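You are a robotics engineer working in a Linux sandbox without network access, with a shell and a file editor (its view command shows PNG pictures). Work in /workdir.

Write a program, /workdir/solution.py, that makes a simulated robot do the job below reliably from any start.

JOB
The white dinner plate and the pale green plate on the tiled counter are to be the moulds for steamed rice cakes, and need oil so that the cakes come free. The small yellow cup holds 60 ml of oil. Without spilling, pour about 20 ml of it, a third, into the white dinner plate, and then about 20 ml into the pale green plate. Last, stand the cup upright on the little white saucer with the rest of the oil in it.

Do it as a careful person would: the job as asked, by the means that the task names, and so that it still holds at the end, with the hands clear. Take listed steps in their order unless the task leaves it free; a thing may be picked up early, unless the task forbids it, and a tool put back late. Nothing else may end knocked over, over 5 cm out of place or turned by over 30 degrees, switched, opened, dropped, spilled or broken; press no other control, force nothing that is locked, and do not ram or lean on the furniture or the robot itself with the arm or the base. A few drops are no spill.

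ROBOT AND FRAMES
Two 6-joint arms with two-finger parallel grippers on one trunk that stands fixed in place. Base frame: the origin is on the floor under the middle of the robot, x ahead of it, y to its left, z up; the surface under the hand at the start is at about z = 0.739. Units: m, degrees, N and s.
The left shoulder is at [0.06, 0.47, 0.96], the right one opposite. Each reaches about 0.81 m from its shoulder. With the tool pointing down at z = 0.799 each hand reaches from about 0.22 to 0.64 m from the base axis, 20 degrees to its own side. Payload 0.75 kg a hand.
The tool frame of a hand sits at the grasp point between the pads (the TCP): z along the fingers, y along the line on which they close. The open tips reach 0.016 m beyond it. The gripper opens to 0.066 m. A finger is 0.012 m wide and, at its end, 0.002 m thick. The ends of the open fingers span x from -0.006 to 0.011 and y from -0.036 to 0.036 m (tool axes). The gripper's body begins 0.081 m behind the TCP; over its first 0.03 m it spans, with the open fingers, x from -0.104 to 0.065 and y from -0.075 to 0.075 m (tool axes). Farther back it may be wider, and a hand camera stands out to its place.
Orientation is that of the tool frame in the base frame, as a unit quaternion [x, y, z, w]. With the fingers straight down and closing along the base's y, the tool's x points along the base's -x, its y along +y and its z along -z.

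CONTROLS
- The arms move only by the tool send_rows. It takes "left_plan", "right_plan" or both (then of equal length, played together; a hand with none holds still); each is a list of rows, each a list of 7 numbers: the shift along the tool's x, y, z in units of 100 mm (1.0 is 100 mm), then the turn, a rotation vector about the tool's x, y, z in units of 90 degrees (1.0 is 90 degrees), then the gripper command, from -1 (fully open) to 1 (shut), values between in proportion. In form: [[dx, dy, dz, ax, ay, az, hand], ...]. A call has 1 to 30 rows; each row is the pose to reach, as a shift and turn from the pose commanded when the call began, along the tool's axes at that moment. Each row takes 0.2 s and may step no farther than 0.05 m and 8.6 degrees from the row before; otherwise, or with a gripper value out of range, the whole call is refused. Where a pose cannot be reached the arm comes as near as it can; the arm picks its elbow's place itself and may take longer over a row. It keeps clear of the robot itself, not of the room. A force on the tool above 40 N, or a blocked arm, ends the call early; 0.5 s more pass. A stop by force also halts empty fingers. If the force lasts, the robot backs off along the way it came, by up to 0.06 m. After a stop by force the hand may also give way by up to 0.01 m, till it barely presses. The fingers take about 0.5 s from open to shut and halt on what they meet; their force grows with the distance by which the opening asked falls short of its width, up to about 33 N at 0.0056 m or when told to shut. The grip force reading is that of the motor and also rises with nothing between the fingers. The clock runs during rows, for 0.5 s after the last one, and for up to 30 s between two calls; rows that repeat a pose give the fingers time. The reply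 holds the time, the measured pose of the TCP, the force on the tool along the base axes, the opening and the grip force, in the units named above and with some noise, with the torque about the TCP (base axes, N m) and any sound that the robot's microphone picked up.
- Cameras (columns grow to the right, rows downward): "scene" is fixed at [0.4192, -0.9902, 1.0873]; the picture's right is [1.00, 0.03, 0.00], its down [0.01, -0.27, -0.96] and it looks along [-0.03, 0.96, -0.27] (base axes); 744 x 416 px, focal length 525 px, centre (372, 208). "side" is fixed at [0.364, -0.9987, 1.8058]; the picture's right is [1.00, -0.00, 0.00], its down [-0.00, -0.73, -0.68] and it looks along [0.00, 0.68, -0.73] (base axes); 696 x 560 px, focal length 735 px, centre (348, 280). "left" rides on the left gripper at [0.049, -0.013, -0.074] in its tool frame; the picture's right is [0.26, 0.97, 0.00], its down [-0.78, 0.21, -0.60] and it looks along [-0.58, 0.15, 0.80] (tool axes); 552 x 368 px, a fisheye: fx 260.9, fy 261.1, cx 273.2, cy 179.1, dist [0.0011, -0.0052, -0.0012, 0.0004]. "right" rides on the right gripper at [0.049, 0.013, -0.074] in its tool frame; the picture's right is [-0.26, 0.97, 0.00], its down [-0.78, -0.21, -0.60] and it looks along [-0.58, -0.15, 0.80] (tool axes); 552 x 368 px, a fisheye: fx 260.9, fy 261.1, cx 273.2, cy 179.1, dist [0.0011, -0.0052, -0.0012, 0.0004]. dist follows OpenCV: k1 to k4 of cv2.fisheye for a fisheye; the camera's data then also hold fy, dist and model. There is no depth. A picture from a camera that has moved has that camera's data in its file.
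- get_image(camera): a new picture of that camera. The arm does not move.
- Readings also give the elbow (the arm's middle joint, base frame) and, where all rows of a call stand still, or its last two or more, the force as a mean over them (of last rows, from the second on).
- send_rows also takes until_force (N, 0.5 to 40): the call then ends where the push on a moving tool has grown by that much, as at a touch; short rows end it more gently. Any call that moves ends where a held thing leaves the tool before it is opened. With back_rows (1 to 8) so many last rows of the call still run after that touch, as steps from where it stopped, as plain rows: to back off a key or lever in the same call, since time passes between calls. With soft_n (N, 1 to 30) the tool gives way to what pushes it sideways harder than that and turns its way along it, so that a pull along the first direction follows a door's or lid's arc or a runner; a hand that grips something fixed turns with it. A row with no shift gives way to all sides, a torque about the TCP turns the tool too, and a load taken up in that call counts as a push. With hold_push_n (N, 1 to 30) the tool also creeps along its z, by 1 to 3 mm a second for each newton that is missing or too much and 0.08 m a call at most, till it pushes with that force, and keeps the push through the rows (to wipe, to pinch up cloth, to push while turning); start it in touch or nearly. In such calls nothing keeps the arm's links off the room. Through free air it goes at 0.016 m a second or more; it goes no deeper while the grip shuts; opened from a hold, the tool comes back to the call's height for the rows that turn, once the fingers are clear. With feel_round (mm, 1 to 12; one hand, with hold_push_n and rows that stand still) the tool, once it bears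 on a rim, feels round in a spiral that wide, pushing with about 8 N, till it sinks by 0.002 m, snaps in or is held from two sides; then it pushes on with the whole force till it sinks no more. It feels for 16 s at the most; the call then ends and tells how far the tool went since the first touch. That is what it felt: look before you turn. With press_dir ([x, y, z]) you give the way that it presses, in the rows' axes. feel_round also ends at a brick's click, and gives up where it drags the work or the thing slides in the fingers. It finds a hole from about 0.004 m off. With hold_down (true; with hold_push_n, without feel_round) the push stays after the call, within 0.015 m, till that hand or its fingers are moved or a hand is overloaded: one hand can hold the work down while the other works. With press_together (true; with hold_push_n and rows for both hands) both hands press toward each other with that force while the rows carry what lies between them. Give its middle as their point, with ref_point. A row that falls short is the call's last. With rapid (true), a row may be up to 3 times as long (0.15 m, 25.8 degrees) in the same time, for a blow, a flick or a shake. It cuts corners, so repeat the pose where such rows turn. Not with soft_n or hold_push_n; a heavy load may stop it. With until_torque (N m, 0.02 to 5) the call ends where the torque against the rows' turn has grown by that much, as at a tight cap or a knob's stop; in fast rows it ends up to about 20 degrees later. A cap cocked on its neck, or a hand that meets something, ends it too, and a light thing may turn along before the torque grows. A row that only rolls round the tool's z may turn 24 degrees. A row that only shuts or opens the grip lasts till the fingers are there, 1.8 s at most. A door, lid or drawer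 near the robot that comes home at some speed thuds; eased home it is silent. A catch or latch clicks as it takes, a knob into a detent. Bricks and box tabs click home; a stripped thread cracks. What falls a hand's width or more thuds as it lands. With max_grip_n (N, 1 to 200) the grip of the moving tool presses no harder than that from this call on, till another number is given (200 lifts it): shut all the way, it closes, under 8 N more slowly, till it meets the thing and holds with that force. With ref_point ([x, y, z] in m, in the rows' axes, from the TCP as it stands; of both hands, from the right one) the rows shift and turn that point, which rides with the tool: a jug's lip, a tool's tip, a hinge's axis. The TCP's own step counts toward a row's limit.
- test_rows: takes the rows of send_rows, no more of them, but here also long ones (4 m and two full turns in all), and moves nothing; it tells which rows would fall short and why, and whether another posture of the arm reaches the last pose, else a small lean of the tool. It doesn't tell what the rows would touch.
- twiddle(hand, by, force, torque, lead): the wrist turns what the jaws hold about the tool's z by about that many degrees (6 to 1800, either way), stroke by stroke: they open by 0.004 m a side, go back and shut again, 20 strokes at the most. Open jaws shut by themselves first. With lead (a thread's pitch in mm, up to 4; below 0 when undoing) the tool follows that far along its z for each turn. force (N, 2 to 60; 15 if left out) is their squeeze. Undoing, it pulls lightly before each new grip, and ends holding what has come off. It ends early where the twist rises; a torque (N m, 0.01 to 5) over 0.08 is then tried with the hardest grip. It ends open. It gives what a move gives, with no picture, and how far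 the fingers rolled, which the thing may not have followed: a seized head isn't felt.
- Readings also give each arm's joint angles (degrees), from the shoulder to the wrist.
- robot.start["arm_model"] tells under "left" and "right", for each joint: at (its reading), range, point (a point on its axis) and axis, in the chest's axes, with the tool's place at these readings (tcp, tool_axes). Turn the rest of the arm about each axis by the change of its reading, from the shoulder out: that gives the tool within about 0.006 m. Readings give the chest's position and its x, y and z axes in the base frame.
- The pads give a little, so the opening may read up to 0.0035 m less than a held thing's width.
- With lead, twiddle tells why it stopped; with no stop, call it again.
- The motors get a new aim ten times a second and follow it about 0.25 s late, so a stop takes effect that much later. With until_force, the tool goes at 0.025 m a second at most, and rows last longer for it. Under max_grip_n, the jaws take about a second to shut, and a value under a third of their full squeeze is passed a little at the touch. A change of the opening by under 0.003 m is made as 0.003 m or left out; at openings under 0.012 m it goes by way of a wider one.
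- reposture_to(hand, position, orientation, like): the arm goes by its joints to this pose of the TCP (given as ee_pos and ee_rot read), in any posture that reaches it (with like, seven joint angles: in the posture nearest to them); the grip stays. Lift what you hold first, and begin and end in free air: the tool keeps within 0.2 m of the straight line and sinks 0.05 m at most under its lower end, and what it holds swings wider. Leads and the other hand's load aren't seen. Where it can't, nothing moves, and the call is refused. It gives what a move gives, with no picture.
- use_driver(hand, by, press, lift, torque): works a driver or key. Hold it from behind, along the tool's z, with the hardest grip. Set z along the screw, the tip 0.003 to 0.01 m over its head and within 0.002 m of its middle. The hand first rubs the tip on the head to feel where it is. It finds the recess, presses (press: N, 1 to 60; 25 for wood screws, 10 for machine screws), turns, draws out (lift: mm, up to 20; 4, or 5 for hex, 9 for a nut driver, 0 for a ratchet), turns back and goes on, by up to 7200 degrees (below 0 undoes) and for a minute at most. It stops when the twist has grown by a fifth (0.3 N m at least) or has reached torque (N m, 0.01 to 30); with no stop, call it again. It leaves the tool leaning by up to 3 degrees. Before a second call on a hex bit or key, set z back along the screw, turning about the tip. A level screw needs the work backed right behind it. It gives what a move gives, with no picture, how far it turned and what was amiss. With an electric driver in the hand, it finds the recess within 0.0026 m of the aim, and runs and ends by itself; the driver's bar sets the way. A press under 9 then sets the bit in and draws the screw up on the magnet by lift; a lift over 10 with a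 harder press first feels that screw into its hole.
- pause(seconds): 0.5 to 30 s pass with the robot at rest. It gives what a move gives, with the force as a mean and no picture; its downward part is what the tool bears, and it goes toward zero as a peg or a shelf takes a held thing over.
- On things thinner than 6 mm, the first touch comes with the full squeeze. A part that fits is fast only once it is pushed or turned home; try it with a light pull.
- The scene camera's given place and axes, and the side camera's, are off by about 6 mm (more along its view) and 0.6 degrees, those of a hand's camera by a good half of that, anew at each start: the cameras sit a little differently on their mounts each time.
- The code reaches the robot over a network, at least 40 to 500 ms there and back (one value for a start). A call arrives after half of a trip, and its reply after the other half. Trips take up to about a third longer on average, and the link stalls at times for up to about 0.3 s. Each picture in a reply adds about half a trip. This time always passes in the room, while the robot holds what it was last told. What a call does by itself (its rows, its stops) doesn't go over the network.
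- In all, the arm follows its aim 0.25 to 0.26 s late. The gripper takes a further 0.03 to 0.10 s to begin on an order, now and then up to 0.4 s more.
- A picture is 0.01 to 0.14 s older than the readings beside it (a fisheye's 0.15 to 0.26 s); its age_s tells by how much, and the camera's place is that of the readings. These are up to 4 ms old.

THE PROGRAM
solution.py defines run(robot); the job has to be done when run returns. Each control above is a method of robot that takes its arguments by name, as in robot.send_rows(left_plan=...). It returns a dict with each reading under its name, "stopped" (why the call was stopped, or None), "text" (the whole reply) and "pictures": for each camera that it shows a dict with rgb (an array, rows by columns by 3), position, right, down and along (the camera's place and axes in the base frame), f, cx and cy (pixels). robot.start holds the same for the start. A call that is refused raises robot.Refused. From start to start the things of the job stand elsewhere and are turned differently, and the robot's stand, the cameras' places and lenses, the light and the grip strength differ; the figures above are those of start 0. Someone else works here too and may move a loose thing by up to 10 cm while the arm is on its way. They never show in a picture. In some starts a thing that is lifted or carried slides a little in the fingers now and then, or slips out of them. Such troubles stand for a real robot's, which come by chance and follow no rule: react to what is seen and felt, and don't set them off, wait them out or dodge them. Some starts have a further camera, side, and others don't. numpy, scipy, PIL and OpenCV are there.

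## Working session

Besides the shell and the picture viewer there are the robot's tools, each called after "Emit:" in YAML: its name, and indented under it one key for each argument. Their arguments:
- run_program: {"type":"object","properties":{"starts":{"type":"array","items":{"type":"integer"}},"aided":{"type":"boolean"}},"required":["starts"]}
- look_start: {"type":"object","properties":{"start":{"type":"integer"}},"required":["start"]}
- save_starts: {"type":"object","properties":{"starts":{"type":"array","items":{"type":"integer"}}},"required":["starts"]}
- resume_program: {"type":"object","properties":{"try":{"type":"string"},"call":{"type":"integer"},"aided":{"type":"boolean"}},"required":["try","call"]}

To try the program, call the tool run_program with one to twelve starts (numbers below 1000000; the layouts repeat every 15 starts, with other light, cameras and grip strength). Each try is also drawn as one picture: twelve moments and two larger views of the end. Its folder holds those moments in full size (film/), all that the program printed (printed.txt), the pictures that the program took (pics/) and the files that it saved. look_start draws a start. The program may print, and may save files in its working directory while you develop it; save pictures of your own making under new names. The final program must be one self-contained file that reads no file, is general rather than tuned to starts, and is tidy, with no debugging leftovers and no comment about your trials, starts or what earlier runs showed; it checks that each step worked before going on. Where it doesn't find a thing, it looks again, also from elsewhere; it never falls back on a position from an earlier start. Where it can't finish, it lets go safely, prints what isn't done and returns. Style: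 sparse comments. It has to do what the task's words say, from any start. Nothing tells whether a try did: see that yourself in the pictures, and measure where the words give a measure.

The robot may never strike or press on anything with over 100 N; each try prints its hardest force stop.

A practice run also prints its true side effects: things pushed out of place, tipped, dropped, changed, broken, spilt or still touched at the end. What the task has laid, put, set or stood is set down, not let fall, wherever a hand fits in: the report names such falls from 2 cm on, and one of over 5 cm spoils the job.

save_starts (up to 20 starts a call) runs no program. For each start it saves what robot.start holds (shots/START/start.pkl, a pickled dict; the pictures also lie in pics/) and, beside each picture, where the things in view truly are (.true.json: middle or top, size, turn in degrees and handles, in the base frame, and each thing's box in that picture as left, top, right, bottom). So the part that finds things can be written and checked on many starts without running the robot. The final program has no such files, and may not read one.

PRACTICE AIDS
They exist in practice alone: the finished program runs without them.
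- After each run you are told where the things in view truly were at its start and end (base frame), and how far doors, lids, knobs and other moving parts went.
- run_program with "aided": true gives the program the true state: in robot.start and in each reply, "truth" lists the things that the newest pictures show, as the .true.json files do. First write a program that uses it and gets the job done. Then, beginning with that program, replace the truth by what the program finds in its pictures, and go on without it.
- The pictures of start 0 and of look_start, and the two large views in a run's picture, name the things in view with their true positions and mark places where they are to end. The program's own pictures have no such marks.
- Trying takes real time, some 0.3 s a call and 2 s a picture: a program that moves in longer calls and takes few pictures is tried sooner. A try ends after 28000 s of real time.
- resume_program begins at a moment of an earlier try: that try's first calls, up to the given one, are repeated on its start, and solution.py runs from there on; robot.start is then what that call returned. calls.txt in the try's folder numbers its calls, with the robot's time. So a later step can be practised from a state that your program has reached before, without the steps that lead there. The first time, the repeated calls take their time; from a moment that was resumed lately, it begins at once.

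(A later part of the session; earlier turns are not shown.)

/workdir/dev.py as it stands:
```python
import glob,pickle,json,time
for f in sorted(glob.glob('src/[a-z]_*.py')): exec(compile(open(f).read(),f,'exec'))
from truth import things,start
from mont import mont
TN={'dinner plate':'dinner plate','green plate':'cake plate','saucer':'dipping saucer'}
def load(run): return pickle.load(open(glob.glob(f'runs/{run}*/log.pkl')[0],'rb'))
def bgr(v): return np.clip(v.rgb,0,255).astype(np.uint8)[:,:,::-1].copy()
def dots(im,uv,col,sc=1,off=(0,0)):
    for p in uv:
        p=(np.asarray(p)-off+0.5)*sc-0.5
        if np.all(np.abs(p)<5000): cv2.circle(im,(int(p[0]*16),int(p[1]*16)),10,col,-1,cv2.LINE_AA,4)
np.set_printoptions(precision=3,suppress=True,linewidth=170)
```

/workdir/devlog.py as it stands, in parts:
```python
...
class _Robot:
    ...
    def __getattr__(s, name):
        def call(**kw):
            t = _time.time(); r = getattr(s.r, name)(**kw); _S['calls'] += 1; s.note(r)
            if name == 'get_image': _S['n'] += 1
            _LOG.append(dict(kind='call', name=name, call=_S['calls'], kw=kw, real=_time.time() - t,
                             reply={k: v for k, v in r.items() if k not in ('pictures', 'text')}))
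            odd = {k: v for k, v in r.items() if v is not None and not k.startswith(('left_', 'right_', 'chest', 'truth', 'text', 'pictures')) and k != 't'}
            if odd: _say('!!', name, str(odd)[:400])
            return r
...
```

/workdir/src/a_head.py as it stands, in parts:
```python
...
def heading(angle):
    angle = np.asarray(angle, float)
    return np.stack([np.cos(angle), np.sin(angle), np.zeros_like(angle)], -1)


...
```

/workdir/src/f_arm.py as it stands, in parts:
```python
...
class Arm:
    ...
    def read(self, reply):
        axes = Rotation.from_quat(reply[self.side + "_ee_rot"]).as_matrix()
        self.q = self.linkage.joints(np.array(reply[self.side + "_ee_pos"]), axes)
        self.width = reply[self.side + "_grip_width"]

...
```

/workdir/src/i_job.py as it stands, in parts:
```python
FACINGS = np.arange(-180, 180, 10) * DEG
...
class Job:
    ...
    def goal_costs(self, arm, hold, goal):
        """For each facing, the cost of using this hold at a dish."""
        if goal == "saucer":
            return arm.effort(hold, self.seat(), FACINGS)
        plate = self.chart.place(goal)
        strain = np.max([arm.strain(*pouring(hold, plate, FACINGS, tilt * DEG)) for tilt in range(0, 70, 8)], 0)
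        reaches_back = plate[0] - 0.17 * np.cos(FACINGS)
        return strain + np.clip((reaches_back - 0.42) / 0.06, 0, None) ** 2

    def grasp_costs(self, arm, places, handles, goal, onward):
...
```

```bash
_wrap(Job, 'plan_grasp', lambda r, job, goal: _say('PLAN grasp', goal, r[0].side, 'lean', round(lean_of(r[1]) / DEG), 'facing', round(wrap(r[2]) / DEG), 'handle', job.handle is not None and round(wrap(job.handle) / DEG)))
_wrap(Job, 'plan_spot', lambda r, job, arm, goal: _say('PLAN spot', goal, _r(r[0], d=0), round(r[1] / DEG), 'front', _r(min(counter_front(v) for v in job.overviews), d=0)))
_wrap(Job, 'tip', None, lambda job, arm, plate, facing, tilt: _say('TIP', arm.side, f'facing {facing / DEG:.0f} tilt {tilt / DEG:.1f} oil {job.oil:.1f} err {job.tilt_error[arm] / DEG:.1f}'))
_wrap(Job, 'pour', lambda r, job, plate: _say('POURED', job.poured, job.oil))
_wrap(Job, 'search', None, lambda job, names: _say('SEARCH', names))
_wrap(Job, 'set_down', None, lambda job, arm, place, facing: _say('SET DOWN', _r(place, d=0)))
_wrap(Job, 'close_on', None, lambda job, arm, hold, place, facing: _say('CLOSE ON', _r(place, d=0)))
_wrap(Job, 'come_over'); _wrap(Job, 'persist'); _wrap(Job, 'take')
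_wrap(Job, '__init__', lambda r, job, robot: _S.__setitem__('job', job))
_run = run
def run(robot):
    t = _time.time()
    try: _run(_Robot(robot))
    except Exception: _say(_tb.format_exc()); print(_tb.format_exc()[-600:])
    finally:
        _say('END', f'real {_time.time() - t:.0f}')
        job = _S['job']
        print('poured', {k: round(float(v), 1) for k, v in job.poured.items()}, 'left', job.oil and round(float(job.oil), 1), f"t {_S['t']} real {_time.time() - t:.0f}", [l[11:90] for l in _OUT if 'EXC' in l or 'SEARCH' in l or '!!' in l])
        open('trace.txt', 'w').write('\n'.join(_OUT) + '\n'); pickle.dump(_LOG, open('log.pkl', 'wb'))
E
cat > build.sh <<'E'
#!/bin/bash
# build.sh [final | extra files...]
cd /workdir
if [ "$1" = final ]; then cat src/*.py > solution.py; else cat src/*.py "$@" devlog.py > solution.py; fi
python3 -m py_compile solution.py && wc -l solution.py
E
chmod +x build.sh; sed -i "s/\[a-e\]_/[a-z]_/" dev.py; ./build.sh
cat > fake.py <<'E'
"""Kinematic dry run of the planner: perception replaced by the truth."""
import sys,io,contextlib,os
from dev import *
import dev
G=vars(dev)
class Fake:
    class Refused(Exception): pass
    def __init__(s,i,jitter=None):
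        s.start=start(i); th=things(i); s.t=0; s.rows=0; s.calls=0
        s.pos={n:np.array([*th[m]['centre'][:2],0.]) for n,m in {**TN,'cup':'small cup'}.items()}
        s.handle=th['small cup']['yaw']*DEG; s.front=0.35 if i==6 else 0.30
        if jitter is not None: jitter(s)
        s.K={h:Linkage(s.start['arm_model'][h],np.array([0,0,.96])) for h in('left','right')}
        s.P={h:(np.array(s.start[h+'_ee_pos']),Rotation.from_quat(s.start[h+'_ee_rot']).as_matrix()) for h in s.K}
        s.w={h:.066 for h in s.K}; s.minbend=99; s.maxjump=0; s.viol=[]
    def reply(s):
        r={'stopped':None}
        for h,(p,R) in s.P.items():
            p=p.copy(); arm=[a for a in s.job.arms if a.side==h][0]
            if arm.hold is not None: p[2]+=max(0.794-(p+R@arm.hold[0])[2],0)
            r.update({h+'_ee_pos':p,h+'_ee_rot':Rotation.from_matrix(R).as_quat(),h+'_grip_width':s.w[h]})
        return r
    def pause(s,seconds): s.t+=seconds; return s.reply()
    def send_rows(s,**kw):
        s.calls+=1
        for h in s.K:
            rows=kw.get(h+'_plan')
            if not rows: continue
            assert len(rows)<=30
            p0,R0=s.P[h]
            for r in rows:
                p,R=p0+R0@np.array(r[:3])/10,R0@turn(np.array(r[3:6])*np.pi/2)
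                assert np.linalg.norm(p-s.P[h][0])<=.05 and np.linalg.norm(rotvec_of(R.T@s.P[h][1]))<=8.6*DEG
                q=s.K[h].joints(p,R)/DEG; s.minbend=min(s.minbend,q[4]); s.maxjump=max(s.maxjump,np.abs(q-s.K[h].joints(*s.P[h])/DEG).max())
                if q[1]<9 or q[2]<3 or q[2]>166 or abs(q[3])>174 or abs(q[5])>174 or q[4]>126: s.viol.append(np.round(q))
                s.P[h]=p,R; s.w[h]=.066 if r[6]<0 else .049
            s.t+=.5+.2*len(rows); s.rows+=len(rows)
        return s.reply()
def dry(i,jitter=None):
    R=Fake(i,jitter); out=[]
    class J(Job):
        def __init__(s,robot):
            super().__init__(robot); R.job=s; s.true_oil=60.
            for a in s.arms: a.lag*=0
        def look(s,arm,picture=None):
            class V: pass
            v=V(); v.arm=arm; v.q=arm.q; arm.aim(v); return v
        def sight_dish(s,view,name): s.chart.put(name,R.pos[name]); return s.chart.place(name)
        def sight_cup(s,view):
            if 'cup' not in s.chart.known: s.chart.put('cup',R.pos['cup']); s.handle=R.handle
            return s.chart.place('cup')
        def cup_in_hand(s,view,hold): return hold
        def gauge(s,arm): return s.true_oil
        def tip(s,arm,plate,facing,tilt):
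            super().tip(arm,plate,facing,tilt); s.true_oil-=20; out.append(f'pour({arm.side[0]} f{facing/DEG:.0f} c{s.goal_costs(arm,arm.hold,PLATES[int(s.true_oil<30)]).min():.1f})')
        def close_on(s,arm,hold,place,facing):
            out.append(f'grasp({arm.side[0]} l{lean_of(hold)/DEG:.0f} o{wrap(s.handle-facing)/DEG:.0f} c{arm.effort(hold,place,facing):.1f})'); super().close_on(arm,hold,place,facing)
        def set_down(s,arm,place,facing):
            out.append(f'set({place[0]:.3f},{place[1]:.3f} c{arm.effort(arm.hold,place,facing):.1f})'); super().set_down(arm,place,facing)
    G['counter_front']=lambda v:R.front
    old=G['Job']; G['Job']=J; f=io.StringIO(); t=time.time()
    try:
        with contextlib.redirect_stdout(f): run(R)
    finally: G['Job']=old
    return R,f"{' '.join(out)} | rows {R.rows} calls {R.calls} bend {R.minbend:.0f} jump {R.maxjump:.0f} cpu {time.time()-t:.1f} {R.viol[:1] or ''} {f.getvalue().strip()}"
if __name__=='__main__':
    for i in range(15): print(i,dry(i)[1])
E
python3 fake.py
```

```text
1330 solution.py
0 grasp(r l4 o0 c0.0) pour(r f90 c0.0) set(0.375,0.000 c0.0) grasp(l l4 o0 c0.0) pour(l f80 c0.0) set(0.375,0.015 c0.0) grasp(r l24 o-180 c0.0) set(0.608,-0.127 c0.1) | rows 420 calls 48 bend 36 jump 14 cpu 1.5  
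1 grasp(r l4 o0 c0.0) pour(r f80 c0.0) set(0.375,0.000 c0.0) grasp(l l4 o0 c0.0) pour(l f90 c0.0) set(0.375,0.015 c0.0) grasp(l l24 o0 c0.0) set(0.507,0.002 c0.1) | rows 389 calls 47 bend 35 jump 14 cpu 1.5  
2 grasp(r l12 o-40 c1.3) pour(r f-60 c0.0) set(0.375,0.030 c0.0) grasp(l l4 o0 c0.0) pour(l f-100 c0.0) set(0.390,0.045 c0.0) grasp(l l40 o-180 c0.0) set(0.613,0.052 c0.2) | rows 423 calls 48 bend 21 jump 14 cpu 1.1  
3 grasp(r l-6 o-20 c0.3) pour(r f-30 c0.0) set(0.375,0.000 c0.0) grasp(l l4 o0 c0.0) pour(l f70 c0.0) set(0.405,0.030 c0.0) grasp(r l28 o-180 c0.0) set(0.621,-0.140 c0.0) | rows 454 calls 49 bend 31 jump 14 cpu 1.6  
4 grasp(l l0 o0 c0.0) set(0.375,0.000 c0.1) grasp(r l4 o0 c0.0) pour(r f-80 c0.0) set(0.375,0.000 c0.0) grasp(l l4 o0 c0.0) pour(l f-90 c0.0) set(0.465,0.120 c0.0) grasp(l l24 o-180 c0.0) set(0.515,0.011 c0.1) | rows 487 calls 60 bend 41 jump 14 cpu 2.1  
5 grasp(r l-12 o40 c0.7) pour(r f90 c0.0) set(0.375,0.000 c0.0) grasp(l l4 o0 c0.0) pour(l f90 c0.0) set(0.375,0.015 c0.0) grasp(l l16 o0 c0.0) set(0.522,0.066 c0.0) | rows 401 calls 47 bend 37 jump 14 cpu 1.5  
6 grasp(l l12 o10 c0.0) set(0.420,-0.015 c0.1) grasp(r l8 o-10 c0.1) pour(r f-60 c0.0) set(0.420,0.000 c0.1) grasp(l l8 o20 c0.2) pour(l f90 c0.0) set(0.465,0.075 c0.0) grasp(l l40 o0 c0.0) set(0.666,0.119 c0.5) | rows 491 calls 60 bend 22 jump 14 cpu 1.3  
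7 grasp(r l0 o-30 c0.2) pour(r f80 c0.0) set(0.375,0.000 c0.1) grasp(l l4 o0 c0.0) pour(l f80 c0.0) set(0.405,0.030 c0.0) grasp(r l32 o-180 c0.0) set(0.538,0.000 c0.1) | rows 420 calls 48 bend 31 jump 14 cpu 1.8  
8 grasp(r l4 o0 c0.0) pour(r f90 c0.0) set(0.375,-0.030 c0.0) grasp(l l8 o0 c0.0) pour(l f70 c0.0) set(0.375,-0.030 c0.0) grasp(r l40 o-180 c0.0) set(0.580,-0.016 c0.2) | rows 412 calls 48 bend 23 jump 14 cpu 1.1  
9 grasp(l l0 o0 c0.0) set(0.375,0.015 c0.0) grasp(r l4 o0 c0.1) pour(r f-60 c0.0) set(0.375,0.000 c0.0) grasp(l l4 o0 c0.0) pour(l f-100 c0.0) set(0.390,0.045 c0.0) grasp(l l20 o-180 c0.0) set(0.588,0.137 c0.0) | rows 543 calls 61 bend 41 jump 14 cpu 2.3  
10 grasp(r l-12 o-40 c0.8) pour(r f-10 c0.0) set(0.375,0.030 c0.0) grasp(l l4 o-10 c0.0) pour(l f20 c0.0) set(0.375,0.030 c0.0) grasp(l l24 o-180 c0.0) set(0.587,0.091 c0.1) | rows 434 calls 47 bend 35 jump 13 cpu 1.4  
11 grasp(r l8 o10 c0.1) pour(r f-90 c0.0) set(0.375,0.015 c0.0) grasp(l l4 o0 c0.0) pour(l f-100 c0.0) set(0.390,0.045 c0.0) grasp(r l20 o0 c0.0) set(0.612,-0.154 c0.1) | rows 421 calls 48 bend 43 jump 14 cpu 1.4  
12 grasp(r l12 o0 c0.0) pour(r f-90 c0.0) set(0.375,0.030 c0.0) grasp(l l4 o0 c0.0) pour(l f-100 c0.0) set(0.390,0.045 c0.0) grasp(r l32 o0 c0.0) set(0.573,-0.042 c0.0) | rows 418 calls 48 bend 30 jump 14 cpu 1.2  
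13 grasp(r l-6 o-30 c0.4) pour(r f-10 c0.0) set(0.375,0.000 c0.0) grasp(l l4 o0 c0.0) pour(l f70 c0.0) set(0.375,0.015 c0.0) grasp(l l28 o0 c0.0) set(0.581,0.078 c0.0) | rows 421 calls 48 bend 37 jump 14 cpu 1.1  
14 grasp(l l0 o0 c0.0) set(0.375,0.000 c0.1) grasp(r l4 o0 c0.0) pour(r f-80 c0.0) set(0.375,0.000 c0.0) grasp(l l4 o0 c0.0) pour(l f-90 c0.0) set(0.390,0.045 c0.0) grasp(l l20 o-180 c0.0) set(0.540,0.054 c0.1) | rows 504 calls 60 bend 41 jump 14 cpu 1.9  
```

```bash
cd /workdir && cat > ed.py <<'E'
def sub(f,a,b):
    f='/workdir/src/'+f if '/' not in f else f
    s=open(f).read(); assert s.count(a)==1,(f,s.count(a),a); open(f,'w').write(s.replace(a,b,1))
E
python3 - <<'E'
from ed import sub
sub('i_job.py','''        reaches_back = plate[0] - 0.17 * np.cos(FACINGS)
        return strain + np.clip((reaches_back - 0.42) / 0.06, 0, None) ** 2
''','''        # The hand comes down low beside the plate; the front and middle of the counter have room for it.
        hand = plate - 0.15 * heading(FACINGS)
        return strain + np.sum(np.clip((np.abs(hand[:, :2]) - (0.41, abs(plate[1]))) / (0.06, 0.12), 0, None) ** 2, 1)
''')
E
python3 fake.py | cut -c1-250; ./build.sh
```

```text
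0 grasp(r l4 o0 c0.0) pour(r f-40 c0.0) set(0.375,0.000 c0.0) grasp(l l4 o0 c0.0) pour(l f80 c0.0) set(0.375,0.015 c0.0) grasp(r l24 o-180 c0.0) set(0.608,-0.127 c0.1) | rows 448 calls 49 bend 36 jump 14 cpu 1.6  
1 grasp(r l4 o0 c0.0) pour(r f-70 c0.0) set(0.375,0.000 c0.0) grasp(l l4 o0 c0.0) pour(l f80 c0.0) set(0.375,0.015 c0.0) grasp(l l24 o0 c0.0) set(0.507,0.002 c0.1) | rows 404 calls 47 bend 42 jump 14 cpu 1.6  
2 grasp(r l12 o-40 c1.3) pour(r f-60 c0.0) set(0.375,0.030 c0.0) grasp(l l4 o0 c0.0) pour(l f90 c0.0) set(0.390,0.030 c0.0) grasp(l l40 o0 c0.0) set(0.613,0.052 c0.2) | rows 408 calls 47 bend 21 jump 14 cpu 1.1  
3 grasp(r l-6 o-20 c0.3) pour(r f-30 c0.0) set(0.375,0.000 c0.0) grasp(l l4 o0 c0.0) pour(l f70 c0.0) set(0.405,0.030 c0.0) grasp(r l28 o-180 c0.0) set(0.621,-0.140 c0.0) | rows 454 calls 49 bend 31 jump 14 cpu 1.6  
4 grasp(l l0 o0 c0.0) set(0.375,0.000 c0.1) grasp(r l4 o0 c0.0) pour(r f-80 c0.0) set(0.375,0.000 c0.0) grasp(l l4 o0 c0.0) pour(l f80 c0.0) set(0.375,0.015 c0.0) grasp(l l24 o0 c0.0) set(0.515,0.011 c0.1) | rows 476 calls 60 bend 42 jump 14 cpu 2.1 
5 grasp(r l-12 o40 c0.7) pour(r f0 c0.0) set(0.375,0.015 c0.0) grasp(l l4 o0 c0.0) pour(l f50 c0.0) set(0.375,0.015 c0.0) grasp(l l16 o0 c0.0) set(0.522,0.066 c0.0) | rows 435 calls 48 bend 30 jump 14 cpu 1.6  
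6 grasp(l l12 o10 c0.0) set(0.420,-0.015 c0.1) grasp(r l8 o-10 c0.1) pour(r f-60 c0.0) set(0.420,0.000 c0.1) grasp(l l8 o20 c0.2) pour(l f90 c0.0) set(0.465,0.075 c0.0) grasp(l l40 o0 c0.0) set(0.666,0.119 c0.5) | rows 491 calls 60 bend 22 jump 14 cp
7 grasp(r l0 o-30 c0.2) pour(r f-20 c0.0) set(0.375,-0.015 c0.0) grasp(l l4 o0 c0.1) pour(l f80 c0.0) set(0.405,0.030 c0.0) grasp(r l32 o-180 c0.0) set(0.538,0.000 c0.1) | rows 463 calls 50 bend 31 jump 14 cpu 1.9  
8 grasp(r l4 o0 c0.0) pour(r f-20 c0.0) set(0.375,-0.030 c0.0) grasp(l l8 o0 c0.0) pour(l f70 c0.0) set(0.375,-0.030 c0.0) grasp(r l40 o-180 c0.0) set(0.580,-0.016 c0.2) | rows 462 calls 50 bend 23 jump 14 cpu 1.1  
9 grasp(l l0 o0 c0.0) set(0.375,0.015 c0.0) grasp(r l4 o0 c0.1) pour(r f-60 c0.0) set(0.375,0.000 c0.0) grasp(l l4 o0 c0.0) pour(l f100 c0.0) set(0.375,0.015 c0.0) grasp(l l20 o0 c0.0) set(0.588,0.137 c0.0) | rows 527 calls 61 bend 38 jump 14 cpu 2.4
10 grasp(r l-12 o-40 c0.8) pour(r f-10 c0.0) set(0.375,0.030 c0.0) grasp(l l4 o-10 c0.0) pour(l f20 c0.0) set(0.375,0.030 c0.0) grasp(l l24 o-180 c0.0) set(0.587,0.091 c0.1) | rows 434 calls 47 bend 35 jump 13 cpu 1.4  
11 grasp(r l8 o10 c0.1) pour(r f-80 c0.0) set(0.375,0.015 c0.0) grasp(l l0 o0 c0.0) pour(l f10 c0.0) set(0.375,0.030 c0.0) grasp(r l20 o-180 c0.0) set(0.612,-0.154 c0.1) | rows 452 calls 49 bend 33 jump 14 cpu 1.5  
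12 grasp(r l12 o0 c0.0) pour(r f-80 c0.0) set(0.375,0.030 c0.0) grasp(l l4 o0 c0.0) pour(l f10 c0.0) set(0.375,0.030 c0.0) grasp(r l32 o-180 c0.0) set(0.573,-0.042 c0.0) | rows 452 calls 49 bend 33 jump 14 cpu 1.2  
13 grasp(r l-6 o-30 c0.4) pour(r f-10 c0.0) set(0.375,0.000 c0.0) grasp(l l4 o0 c0.0) pour(l f70 c0.0) set(0.375,0.015 c0.0) grasp(l l28 o0 c0.0) set(0.581,0.078 c0.0) | rows 421 calls 48 bend 37 jump 14 cpu 1.1  
14 grasp(l l0 o0 c0.0) set(0.375,0.000 c0.1) grasp(r l4 o0 c0.0) pour(r f-70 c0.0) set(0.375,0.000 c0.0) grasp(l l4 o0 c0.0) pour(l f80 c0.0) set(0.375,0.015 c0.0) grasp(l l20 o0 c0.0) set(0.540,0.054 c0.1) | rows 492 calls 60 bend 45 jump 14 cpu 1.9
1331 solution.py
```

Emit:
run_program:
  starts: [1]
  aided: true

```text
start 1: the program ran to its end; ended at 460 s after 297 calls; force stops 0; side effects: none; picture: runs/007_start1/film.png
truly, at the start (base frame, m): small cup middle [0.367, -0.011, 0.767], turned 139.0 degrees; dinner plate middle [0.442, -0.218, 0.749], turned 14.0 degrees; cake plate middle [0.423, 0.245, 0.75], turned -64.0 degrees; dipping saucer middle [0.507, 0.002, 0.75], turned -48.0 degrees; plastic colander middle [0.666, 0.27, 0.774], turned -90.0 degrees; bag of garlic middle [0.689, 0.372, 1.16], turned -90.0 degrees; dish rag middle [0.692, -0.272, 0.763], its own corners [[0.717, -0.183, 0.742], [0.711, -0.319, 0.742], [0.731, -0.332, 0.844], [0.581, -0.2, 0.743]], 43% lying open; steel dipper middle [0.752, -0.088, 1.262], turned 0.0 degrees; hand towel middle [0.766, 0.185, 1.158], its own corners [[0.751, 0.249, 1.059], [0.764, 0.117, 1.107], [0.775, 0.128, 1.069], [0.785, 0.245, 1.107]], 17% lying open; hand towel middle [0.762, -0.181, 1.187], its own corners [[0.739, -0.135, 1.139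], [0.756, -0.246, 1.051], [0.766, -0.178, 1.367], [0.782, -0.136, 1.13]], 19% lying open
truly, at the end (base frame, m): small cup middle [0.329, 0.014, 0.767], turned 27.0 degrees; dinner plate middle [0.442, -0.218, 0.749], turned 14.0 degrees; cake plate middle [0.423, 0.245, 0.75], turned -64.0 degrees; dipping saucer middle [0.507, 0.002, 0.75], turned -48.0 degrees; rice bowl middle [0.562, 0.525, 0.765], turned -60.0 degrees; bag of garlic middle [0.689, 0.372, 1.16], turned -90.0 degrees; plastic colander middle [0.666, 0.27, 0.774], turned -90.0 degrees; kitchen tap spout middle [0.686, -0.56, 0.976], turned to 0.0 degrees (shut -45.0, open 25.0)
truly, parts that move: kitchen tap spout turns from -45 (shut) to 25 (open) degrees: 0 at the start, 0 to 0 on the way, 0 at the end; infrared hob dial turns from 0 (shut) to 180 (open) degrees: 0 at the start, 0 to 0 on the way, 0 at the end; kitchen tap lever turns from 0 (shut) to 50 (open) degrees: 0 at the start, 0 to 0 on the way, 0 at the end
w a turn about the tool\'s z of": [230.0, -110.0', "!! get_image {'taken': ''}", '!! send_rows {"right joints allow a turn about the tool\'s z of": [220.0, -120.0', '!! send_rows {"left joints allow a turn about the tool\'s z of": [50.0, -290.0]}', "!! get_image {'taken': ''}", "SEARCH ['green plate']", '!! send_rows {"left joints allow a turn about the tool\'s z of": [40.0, -300.0]}', '!! send_rows {"right joints allow a turn about the tool\'s z of": [220.0, -120.0', "!! get_image {'taken': ''}", '!! send_rows {"right joints allow a turn about the tool\'s z of": [120.0, -230.0', "!! get_image {'taken': ''}", '!! send_rows {"right joints allow a turn about the tool\'s z of": [230.0, -110.0', "!! get_image {'taken': ''}", '!! send_rows {"right joints allow a turn about the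 tool\'s z of": [220.0, -120.0', '!! send_rows {"left joints allow a turn about the tool\'s z of": [50.0, -290.0]}', "!! get_image {'taken': ''}", "SEARCH ['green plate']", '!! send_rows {"left joints allow a turn about the tool\'s z of": [40.0, -300.0]}', '!! send_rows {"right joints allow a turn about the tool\'s z of": [220.0, -120.0', "!! get_image {'taken': ''}", '!! send_rows {"right joints allow a turn about the tool\'s z of": [120.0, -230.0', "!! get_image {'taken': ''}", '!! send_rows {"right joints allow a turn about the tool\'s z of": [230.0, -110.0', "!! get_image {'taken': ''}", "EXC come_over Upset('the green plate would not stay in sight')", "EXC persist Unfinished('the green plate would not stay in sight')", '!! send_rows {"right joints allow a turn about the tool\'s z of": [230.0, -110.0', '!! send_rows {"left joints allow a turn about the tool\'s z of": [40.0, -300.0]}', '!! send_rows {"right joints allow a turn about the tool\'s z of": [220.0, -120.0', "!! get_image {'taken': ''}", '!! send_rows {"left joints allow a turn about the tool\'s z of": [80.0, -260.0]}', "!! get_image {'taken': ''}", '!! send_rows {"left joints allow a turn about the tool\'s z of": [80.0, -260.0]}', '!! send_rows {"left joints allow a turn about the tool\'s z of": [80.0, -260.0]}', '!! send_rows {"left joints allow a turn about the tool\'s z of": [80.0, -260.0]}', '!! send_rows {"left joints allow a turn about the tool\'s z of": [80.0, -260.0]}', '!! send_rows {"left joints allow a turn about the tool\'s z of": [80.0, -260.0]}', '!! send_rows {"left joints allow a turn about the tool\'s z of": [80.0, -260.0]}', '!! send_rows {"left joints allow a turn about the tool\'s z of": [120.0, -220.0]']
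```

```bash
cd /workdir && python3 - <<'E'
from ed import sub
sub('/workdir/devlog.py',"'text', 'pictures')) and k != 't'}","'text', 'pictures', 'taken', 'left joints', 'right joints')) and k != 't'}")
sub('/workdir/devlog.py',"if 'EXC' in l or 'SEARCH' in l or '!!' in l])","if 'EXC' in l or 'SEARCH' in l or '!!' in l][:5])")
E
grep -v '!!' runs/007_start1/trace.txt | cut -c1-200 | head -125; tail -1 runs/007_start1/trace.txt
```

```text
  0    0.0 pic 0 right overview ([0.367, -0.011, 0.767], 139.0, 0)
  0    0.0     tips True [-1.5 -2.9 3.3]
  0    0.0     put dinner plate [432.0 -205.0 751.0]
  0    0.0     dinner plate seen [432.0 -205.0 751.0] [437.0 -203.0 758.0] raw err [-10.0 13.0 -8.0] err [-5.0 15.0 -1.0] map [-5.0 16.0] doubt 0.014 dq [0.0 0.5 -0.5 -0.4 0.1 0.0]
  0    0.0     put saucer [488.0 10.0 789.0]
  0    0.0     saucer seen [488.0 10.0 789.0] [483.0 -3.0 778.0] raw err [-19.0 8.0 28.0] err [-24.0 -5.0 18.0] map [-15.0 5.0] doubt 0.062 dq [0.0 0.4 -0.1 -1.3 1.6 -0.0]
  0    0.0     cup seen [370.0 -3.0 746.0] REJECTED raw err [3.0 8.0 -49.0] err [3.0 8.0 -49.0] map [-367.0 11.0] doubt 0.027 dq [0.0 0.4 -0.1 -1.3 1.6 -0.0]
  0    0.0     cup False handle False
  0    0.0 pic 0 left overview ([0.367, -0.011, 0.767], 139.0, 0)
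  0    0.0     tips True [-0.4 -0.1 3.9]
  0    0.0     dinner plate seen [436.0 -237.0 751.0] [436.0 -233.0 749.0] raw err [-6.0 -19.0 -8.0] err [-6.0 -15.0 -11.0] map [-10.0 -2.0] doubt 0.082 dq [0.1 0.0 0.1 0.2 0.3 0.0]
  0    0.0     put green plate [428.0 240.0 758.0]
  0    0.0     green plate seen [428.0 240.0 758.0] [429.0 242.0 761.0] raw err [5.0 -5.0 -4.0] err [6.0 -3.0 -1.0] map [6.0 -4.0] doubt 0.012 dq [0.0 0.2 -0.1 0.5 0.5 0.1]
  0    0.0     saucer seen [507.0 -8.0 757.0] [505.0 -7.0 758.0] raw err [0.0 -10.0 -3.0] err [-2.0 -9.0 -3.0] map [-5.0 -7.0] doubt 0.069 dq [0.2 0.4 -0.1 -0.4 1.0 -0.6]
  0    0.0     cup False handle False
  1    4.5   move right n=11 to [300.0 -380.0 982.0] err [-0.2 2.2 3.7] [0.8 -0.8 -0.1] q [13.0 104.0 120.0 14.0 61.0 -47.0] lead [-0.3 0.6 0.4 -0.3 0.3 -0.2] w 0.0659
  2    7.3   move left n=11 to [300.0 380.0 982.0] err [0.4 0.1 3.6] [-0.9 -0.6 0.2] q [-12.0 104.0 120.0 -12.0 62.0 48.0] lead [-0.5 0.7 0.4 0.6 -0.0 -0.6] w 0.0659
  3    7.3 pic 1 right overview ([0.367, -0.011, 0.767], 139.0, 0)
  3    7.3     saucer seen [500.0 3.0 769.0] [509.0 -6.0 762.0] raw err [-7.0 1.0 8.0] err [2.0 -8.0 2.0] map [3.0 -9.0] doubt 0.012 dq [-0.3 0.2 0.2 -3.4 0.6 2.2]
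  3    7.3     cup False handle False
  4    7.3 pic 2 left overview ([0.367, -0.011, 0.767], 139.0, 0)
  4    7.3     green plate seen [427.0 245.0 763.0] [423.0 244.0 762.0] raw err [4.0 0.0 1.0] err [-0.0 -1.0 1.0] map [-0.0 -2.0] doubt 0.012 dq [0.4 0.4 -0.1 -0.4 1.1 -0.9]
  4    7.3     saucer seen [506.0 -5.0 762.0] [506.0 -4.0 761.0] raw err [-1.0 -7.0 2.0] err [-1.0 -6.0 1.0] map [-1.0 -6.0] doubt 0.012 dq [0.3 0.5 -0.1 -0.2 1.0 -1.0]
  4    7.3     cup False handle False
  4    7.3 SEARCH {'cup'}
  5    9.5   move right n=2 to [300.0 -380.0 982.0] err [-1.6 -0.1 -0.5] [0.2 -0.1 0.3] q [13.0 104.0 120.0 15.0 63.0 -49.0] lead [-0.1 -0.8 -0.7 -0.4 0.3 0.3] w 0.0659
  6    9.5 pic 3 right overview ([0.367, -0.011, 0.767], 139.0, 0)
  6    9.5     cup False handle False
  7   10.9   move left n=2 to [300.0 380.0 982.0] err [-1.3 1.0 0.6] [-0.3 -0.2 -0.0] q [-13.0 104.0 120.0 -11.0 62.0 48.0] lead [-0.6 -0.9 0.1 0.7 -0.1 -0.8] w 0.0659
  8   10.9 pic 4 left overview ([0.367, -0.011, 0.767], 139.0, 0)
  8   10.9     cup False handle False
  9   14.5   move right n=10 to [380.0 -140.0 982.0] err [-0.3 -0.2 -0.7] [-0.2 -0.2 0.0] q [51.0 64.0 76.0 -9.0 68.0 53.0] lead [0.0 -0.8 -0.8 0.0 0.4 -0.0] w 0.0659
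 10   14.5 pic 5 right overview ([0.367, -0.011, 0.767], 139.0, 0)
 10   14.5     cup False handle False
 11   18.1   move right n=10 to [300.0 -380.0 982.0] err [-1.2 -1.5 2.5] [0.3 -0.2 -0.2] q [12.0 104.0 119.0 15.0 63.0 -49.0] lead [0.4 0.3 0.3 -0.6 -0.0 0.5] w 0.0659
 12   21.4   move left n=10 to [380.0 140.0 982.0] err [-1.6 -0.7 -2.7] [0.5 -0.2 -0.1] q [-52.0 64.0 77.0 13.0 68.0 -54.0] lead [-0.0 -0.7 -0.6 -0.0 0.1 -0.1] w 0.0659
 13   21.4 pic 6 left overview ([0.367, -0.011, 0.767], 139.0, 0)
 13   21.4     cup False handle False
 14   25.0   move left n=10 to [300.0 380.0 982.0] err [-1.1 -1.3 1.3] [-0.3 -0.4 0.0] q [-13.0 104.0 120.0 -11.0 62.0 47.0] lead [-0.0 0.4 0.2 0.3 0.3 -0.0] w 0.0659
 15   27.2   move right n=8 to [450.0 -280.0 982.0] err [1.4 0.1 1.4] [0.6 0.1 -0.8] q [24.0 65.0 75.0 8.0 76.0 -64.0] lead [0.3 -0.7 -0.5 -0.6 -0.0 0.0] w 0.0659
 16   27.2 pic 7 right overview ([0.367, -0.011, 0.767], 139.0, 0)
 16   27.2     put cup [378.0 3.0 771.0]
 16   27.2     cup seen [378.0 3.0 771.0] [375.0 4.0 776.0] raw err [11.0 14.0 -23.0] err [8.0 15.0 -19.0] map [12.0 -5.0] doubt 0.034 dq [-0.2 0.5 0.4 -2.7 1.0 2.2]
 16   27.2     cup True handle 141
 16   27.2 PLAN grasp dinner plate right lean 4 facing 141 handle 141
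 17   32.1   move right n=19 to [373.0 -11.0 876.0] err [1.4 -0.1 -0.1] [-0.3 -0.6 0.5] q [57.0 31.0 40.0 -2.0 81.0 94.0] lead [0.1 -0.6 -0.4 0.1 0.0 0.3] w 0.0659
 18   32.1 pic 8 right pick_up ([0.367, -0.011, 0.767], 139.0, 0)
 18   32.1     cup seen [382.0 -32.0 801.0] [386.0 -28.0 796.0] raw err [15.0 -21.0 6.0] err [19.0 -17.0 1.0] map [19.0 -16.0] doubt 0.018 dq [0.0 -0.2 -0.0 -3.4 -0.0 1.6]
 18   32.1     up [0.9 -1.6] True dq [0.1 -0.3 -0.1 -3.6 0.1 1.7]
 18   32.1     cup True handle 141
 19   33.8   move right n=4 to [383.0 -26.0 828.0] err [-0.3 2.9 0.5] [-0.2 -0.6 0.5] q [56.0 30.0 47.0 -1.0 73.0 94.0] lead [-0.1 -0.3 1.1 0.4 -0.7 0.0] w 0.0659
 20   33.8 pic 9 right pick_up ([0.367, -0.011, 0.767], 139.0, 0)
 20   33.8     cup seen [385.0 -29.0 794.0] [385.0 -29.0 794.0] raw err [18.0 -18.0 -0.0] err [18.0 -18.0 -0.0] map [18.0 -18.0] doubt 0.015 dq [0.1 -0.4 -0.2 -3.6 0.2 1.7]
 20   33.8     up [0.6 -1.2] True dq [0.2 -0.4 -0.3 -3.7 0.3 1.8]
 20   33.8     cup True handle 141
 20   33.8 CLOSE ON [385.0 -29.0 794.0]
 21   36.1   move right n=7 to [385.0 -29.0 776.0] err [-0.2 1.4 2.0] [-0.0 -0.3 0.3] q [55.0 27.0 50.0 -1.0 66.0 94.0] lead [-0.3 -0.4 1.0 0.5 -0.8 -0.0] w 0.0659
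 22   36.1 pic 10 right close_on ([0.367, -0.011, 0.767], 139.0, 0)
 22   36.1     in hand ('[-2.4 0.1 -18.4]', '[-4.8 0.0]') guess [-2.3 -0.9 -15.9] [-4.3 0.2]
 25   42.2   move right n=8 to [384.0 -29.0 818.0] err [-1.1 -3.8 -15.0] [-1.5 0.7 -0.4] q [55.0 29.0 49.0 -1.0 72.0 94.0] lead [-0.1 2.3 -0.1 0.5 -0.2 -0.4] w 0.048
 26   42.2 pic 11 right watch ([0.365, -0.015, 0.796], 138.0, 2)
 26   42.2     in hand ('[-2.0 0.1 -24.1]', '[-5.2 -0.2]') guess [-2.4 0.0 -18.4] [-4.0 -0.2]
 27   47.9   move right n=24 to [450.0 -236.0 810.0] err [-1.9 0.0 -5.0] [0.1 0.7 -0.2] q [29.0 47.0 83.0 10.0 53.0 -87.0] lead [-0.2 1.6 -0.3 -0.0 0.0 -0.2] w 0.048
 28   47.9 pic 12 right watch ([0.449, -0.243, 0.8], -73.0, 1)
 28   47.9     in hand ('[-1.8 0.2 -24.4]', '[-5.8 0.3]') guess [-2.0 0.1 -24.1] [-5.2 -0.2]
 28   47.9     dinner plate seen [449.0 -225.0 757.0] [449.0 -225.0 758.0] raw err [7.0 -7.0 -2.0] err [7.0 -7.0 -2.0] map [6.0 -7.0] doubt 0.120 dq [0.3 -0.3 -0.2 -3.8 0.4 1.9]
 29   47.9 pic 13 right watch ([0.449, -0.243, 0.8], -73.0, 1)
 29   47.9     in hand ('[-1.9 0.3 -24.3]', '[-5.7 0.4]') guess [-1.9 0.1 -24.2] [-5.4 0.0]
 29   47.9     level ('4.7', '60.3 ml', 94)
 29   47.9     up [1.0 1.5] True dq [0.3 -0.3 -0.2 -3.7 0.1 1.7]
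 30   47.9 pic 14 right watch ([0.45, -0.242, 0.8], -73.0, 1)
 30   47.9     in hand ('[-1.9 0.2 -24.2]', '[-5.7 0.3]') guess [-1.9 0.2 -24.2] [-5.5 0.2]
 30   47.9     level ('4.7', '60.3 ml', 94)
 30   47.9     up [0.7 1.3] True dq [0.3 -0.2 -0.1 -3.7 -0.1 1.6]
 30   47.9 TIP right facing -70 tilt 40.7 oil 60.3 err 0.0
 31   53.8   move right n=20 to [457.0 -245.0 807.0] err [0.2 -0.0 0.6] [0.3 -0.1 -0.0] q [42.0 37.0 73.0 -30.0 73.0 -53.0] lead [0.3 -0.7 -0.5 -0.5 0.3 0.3] w 0.048
 33   60.0   move right n=10 to [454.0 -236.0 810.0] err [-2.0 -0.6 -4.2] [-0.1 0.4 0.1] q [28.0 46.0 82.0 11.0 54.0 -88.0] lead [-0.2 1.7 0.6 -0.1 -0.5 0.0] w 0.048
 35   61.6 pic 15 right watch ([0.453, -0.245, 0.8], -72.0, 2)
 35   61.6     in hand ('[-1.9 0.2 -24.2]', '[-5.5 0.3]') guess [-1.9 0.2 -24.2] [-5.6 0.2]
 35   61.6     level ('16.2', '44.2 ml', 67)
 35   61.6     up [0.1 0.1] True dq [0.3 -0.2 -0.1 -3.7 -0.1 1.6]
 36   61.6 pic 16 right watch ([0.453, -0.245, 0.8], -72.0, 2)
 36   61.6     in hand ('[-1.9 0.3 -24.2]', '[-5.6 0.4]') guess [-1.9 0.2 -24.2] [-5.6 0.3]
 36   61.6     level ('16.2', '44.2 ml', 67)
 36   61.6     up [-0.0 0.1] True dq [0.3 -0.2 -0.1 -3.7 -0.1 1.6]
 37   63.6   move right n=2 to [454.0 -236.0 810.0] err [-0.7 -0.8 -0.9] [0.1 0.1 0.1] q [28.0 47.0 82.0 11.0 54.0 -88.0] lead [0.0 1.6 -0.7 -0.7 0.4 0.6] w 0.048
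 38   63.6 pic 17 right watch ([0.455, -0.245, 0.803], -72.0, 2)
 38   63.6     in hand ('[-2.0 0.2 -24.1]', '[-5.4 0.3]') guess [-1.9 0.2 -24.2] [-5.6 0.3]
 38   63.6     dinner plate seen [451.0 -224.0 758.0] [450.0 -224.0 758.0] raw err [9.0 -6.0 -1.0] err [8.0 -6.0 -1.0] map [8.0 -6.0] doubt 0.114 dq [0.3 -0.2 -0.1 -3.7 -0.0 1.6]
 38   63.6 TIP right facing -70 tilt 44.8 oil 44.2 err 2.2
 39   67.9   move right n=17 to [458.0 -245.0 807.0] err [1.0 1.3 0.3] [0.0 -0.5 0.0] q [44.0 35.0 71.0 -33.0 76.0 -51.0] lead [0.1 -0.5 -0.4 -0.4 0.4 0.1] w 0.048
 41   74.3   move right n=11 to [454.0 -236.0 810.0] err [-0.3 0.2 -0.5] [-0.2 -0.0 -0.0] q [28.0 47.0 82.0 10.0 55.0 -87.0] lead [-0.3 1.7 0.7 0.1 -0.5 -0.3] w 0.048
 43   75.9 pic 18 right watch ([0.455, -0.244, 0.804], -73.0, 2)
 43   75.9     in hand ('[-2.4 0.2 -23.6]', '[-4.8 0.4]') guess [-1.9 0.2 -24.2] [-5.5 0.3]
 43   75.9     level ('19.2', '40.1 ml', 55)
 43   75.9     up [0.0 0.7] True dq [0.3 -0.2 -0.1 -3.6 -0.1 1.5]
 44   75.9 pic 19 right watch ([0.455, -0.244, 0.804], -73.0, 2)
 44   75.9     in hand None guess [-2.1 0.2 -23.9] [-5.2 0.4]
 44   75.9     level ('19.3', '40.0 ml', 56)
 44   75.9     up [0.0 0.3] True dq [0.3 -0.2 -0.1 -3.6 -0.1 1.5]
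 44   75.9 POURED {'dinner plate': np.float64(20.252953934261733), 'green plate': 0.0} 40.063716317543104
 45   75.9 pic 20 left overview ([0.455, -0.245, 0.804], -73.0, 2)
 45   75.9     dinner plate seen [420.0 -173.0 784.0] [428.0 -171.0 784.0] raw err [-22.0 45.0 24.0] err [-14.0 47.0 25.0] map [8.0 -6.0] doubt 0.085 dq [0.5 0.6 0.1 -0.1 0.6 -2.2]
 45   75.9     green plate seen [428.0 249.0 762.0] [426.0 249.0 762.0] raw err [5.0 4.0 1.0] err [3.0 4.0 1.0] map [2.0 2.0] doubt 0.012 dq [0.5 0.6 0.2 -0.2 0.7 -2.1]
 45   75.9     saucer seen [516.0 2.0 763.0] [515.0 2.0 762.0] raw err [9.0 -0.0 2.0] err [8.0 -0.0 1.0] map [5.0 -2.0] doubt 0.012 dq [0.5 0.6 0.2 -0.2 0.9 -2.2]
 45   75.9 PLAN spot green plate [360.0 15.0 794.0] -100 front 200.0
 46   81.6   move right n=17 to [360.0 15.0 812.0] err [2.4 -2.6 -1.5] [-0.8 -0.2 0.3] q [57.0 28.0 46.0 5.0 68.0 -25.0] lead [0.3 -0.1 0.1 0.2 -0.3 0.5] w 0.048
 47   81.6 pic 21 right watch ([0.354, 0.001, 0.803], -102.0, 1)
 47   81.6     in hand ('[-1.0 -0.4 -24.2]', '[-3.6 -1.5]') guess [-2.1 0.2 -23.9] [-5.2 0.4]
 47   81.6     saucer seen [514.0 2.0 762.0] [513.0 1.0 761.0] raw err [7.0 -0.0 2.0] err [6.0 -1.0 0.0] map [6.0 -1.0] doubt 0.021 dq [0.4 -0.2 0.0 -3.5 -0.1 1.8]
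 47   81.6 SET DOWN [360.0 15.0 794.0]
 48   84.3   move right n=8 to [360.0 15.0 778.0] err [0.9 -0.1 1.4] [-0.0 -0.4 0.1] q [57.0 25.0 47.0 5.0 64.0 -25.0] lead [0.2 -0.4 0.6 0.3 -0.5 0.4] w 0.048
 49   86.5   move right n=8 to [360.0 15.0 764.0] err [1.9 1.8 9.7] [0.5 -0.8 0.1] q [57.0 25.0 47.0 5.0 62.0 -25.0] lead [0.1 -1.4 0.4 0.5 -0.5 0.2] w 0.048
 50   87.5     put cup [362.0 17.0 798.0]
 52   91.0   move right n=7 to [359.0 10.0 859.0] err [-1.5 -2.2 -3.3] [-0.5 -0.0 -0.2] q [57.0 34.0 48.0 4.0 71.0 -24.0] lead [-0.1 1.5 -1.0 0.5 0.4 -0.3] w 0.0659
 52   91.0 PLAN grasp green plate left lean 4 facing -100 handle -100
 53   94.3   move right n=13 to [300.0 -380.0 982.0] err [-3.4 -1.0 3.0] [0.6 -0.5 0.2] q [12.0 105.0 120.0 15.0 64.0 -49.0] lead [0.2 0.3 0.1 -0.5 -0.0 0.6] w 0.0659
 54   99.5   move left n=21 to [360.0 10.0 876.0] err [1.7 2.2 -1.2] [0.7 -0.5 -0.3] q [-58.0 30.0 39.0 4.0 84.0 -136.0] lead [-0.1 -0.6 -0.7 -0.6 0.2 -0.3] w 0.0659
 55   99.5 pic 22 left pick_up ([0.355, 0.005, 0.767], -102.0, 0)
 55   99.5     cup seen [360.0 22.0 795.0] [360.0 22.0 794.0] raw err [5.0 17.0 0.0] err [5.0 17.0 -0.0] map [5.0 17.0] doubt 0.018 dq [0.5 0.6 0.1 -0.2 0.8 -2.1]
 55   99.5     up [1.2 5.1] True dq [0.3 0.4 -0.1 0.0 1.1 -2.6]
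 55   99.5     cup True handle -102
 56  101.2   move left n=4 to [358.0 19.0 826.0] err [1.0 -2.1 -0.2] [0.1 -0.6 0.0] q [-58.0 29.0 47.0 3.0 75.0 -136.0] lead [0.2 -0.3 0.9 -0.7 -0.5 0.4] w 0.0659
 57  101.2 pic 23 left pick_up ([0.355, 0.005, 0.767], -102.0, 0)
 57  101.2     cup seen [358.0 22.0 799.0] [358.0 22.0 796.0] raw err [3.0 17.0 4.0] err [3.0 17.0 2.0] map [4.0 17.0] doubt 0.015 dq [0.3 0.0 -0.3 0.0 1.1 -2.4]
297  459.6 END real 1792
```

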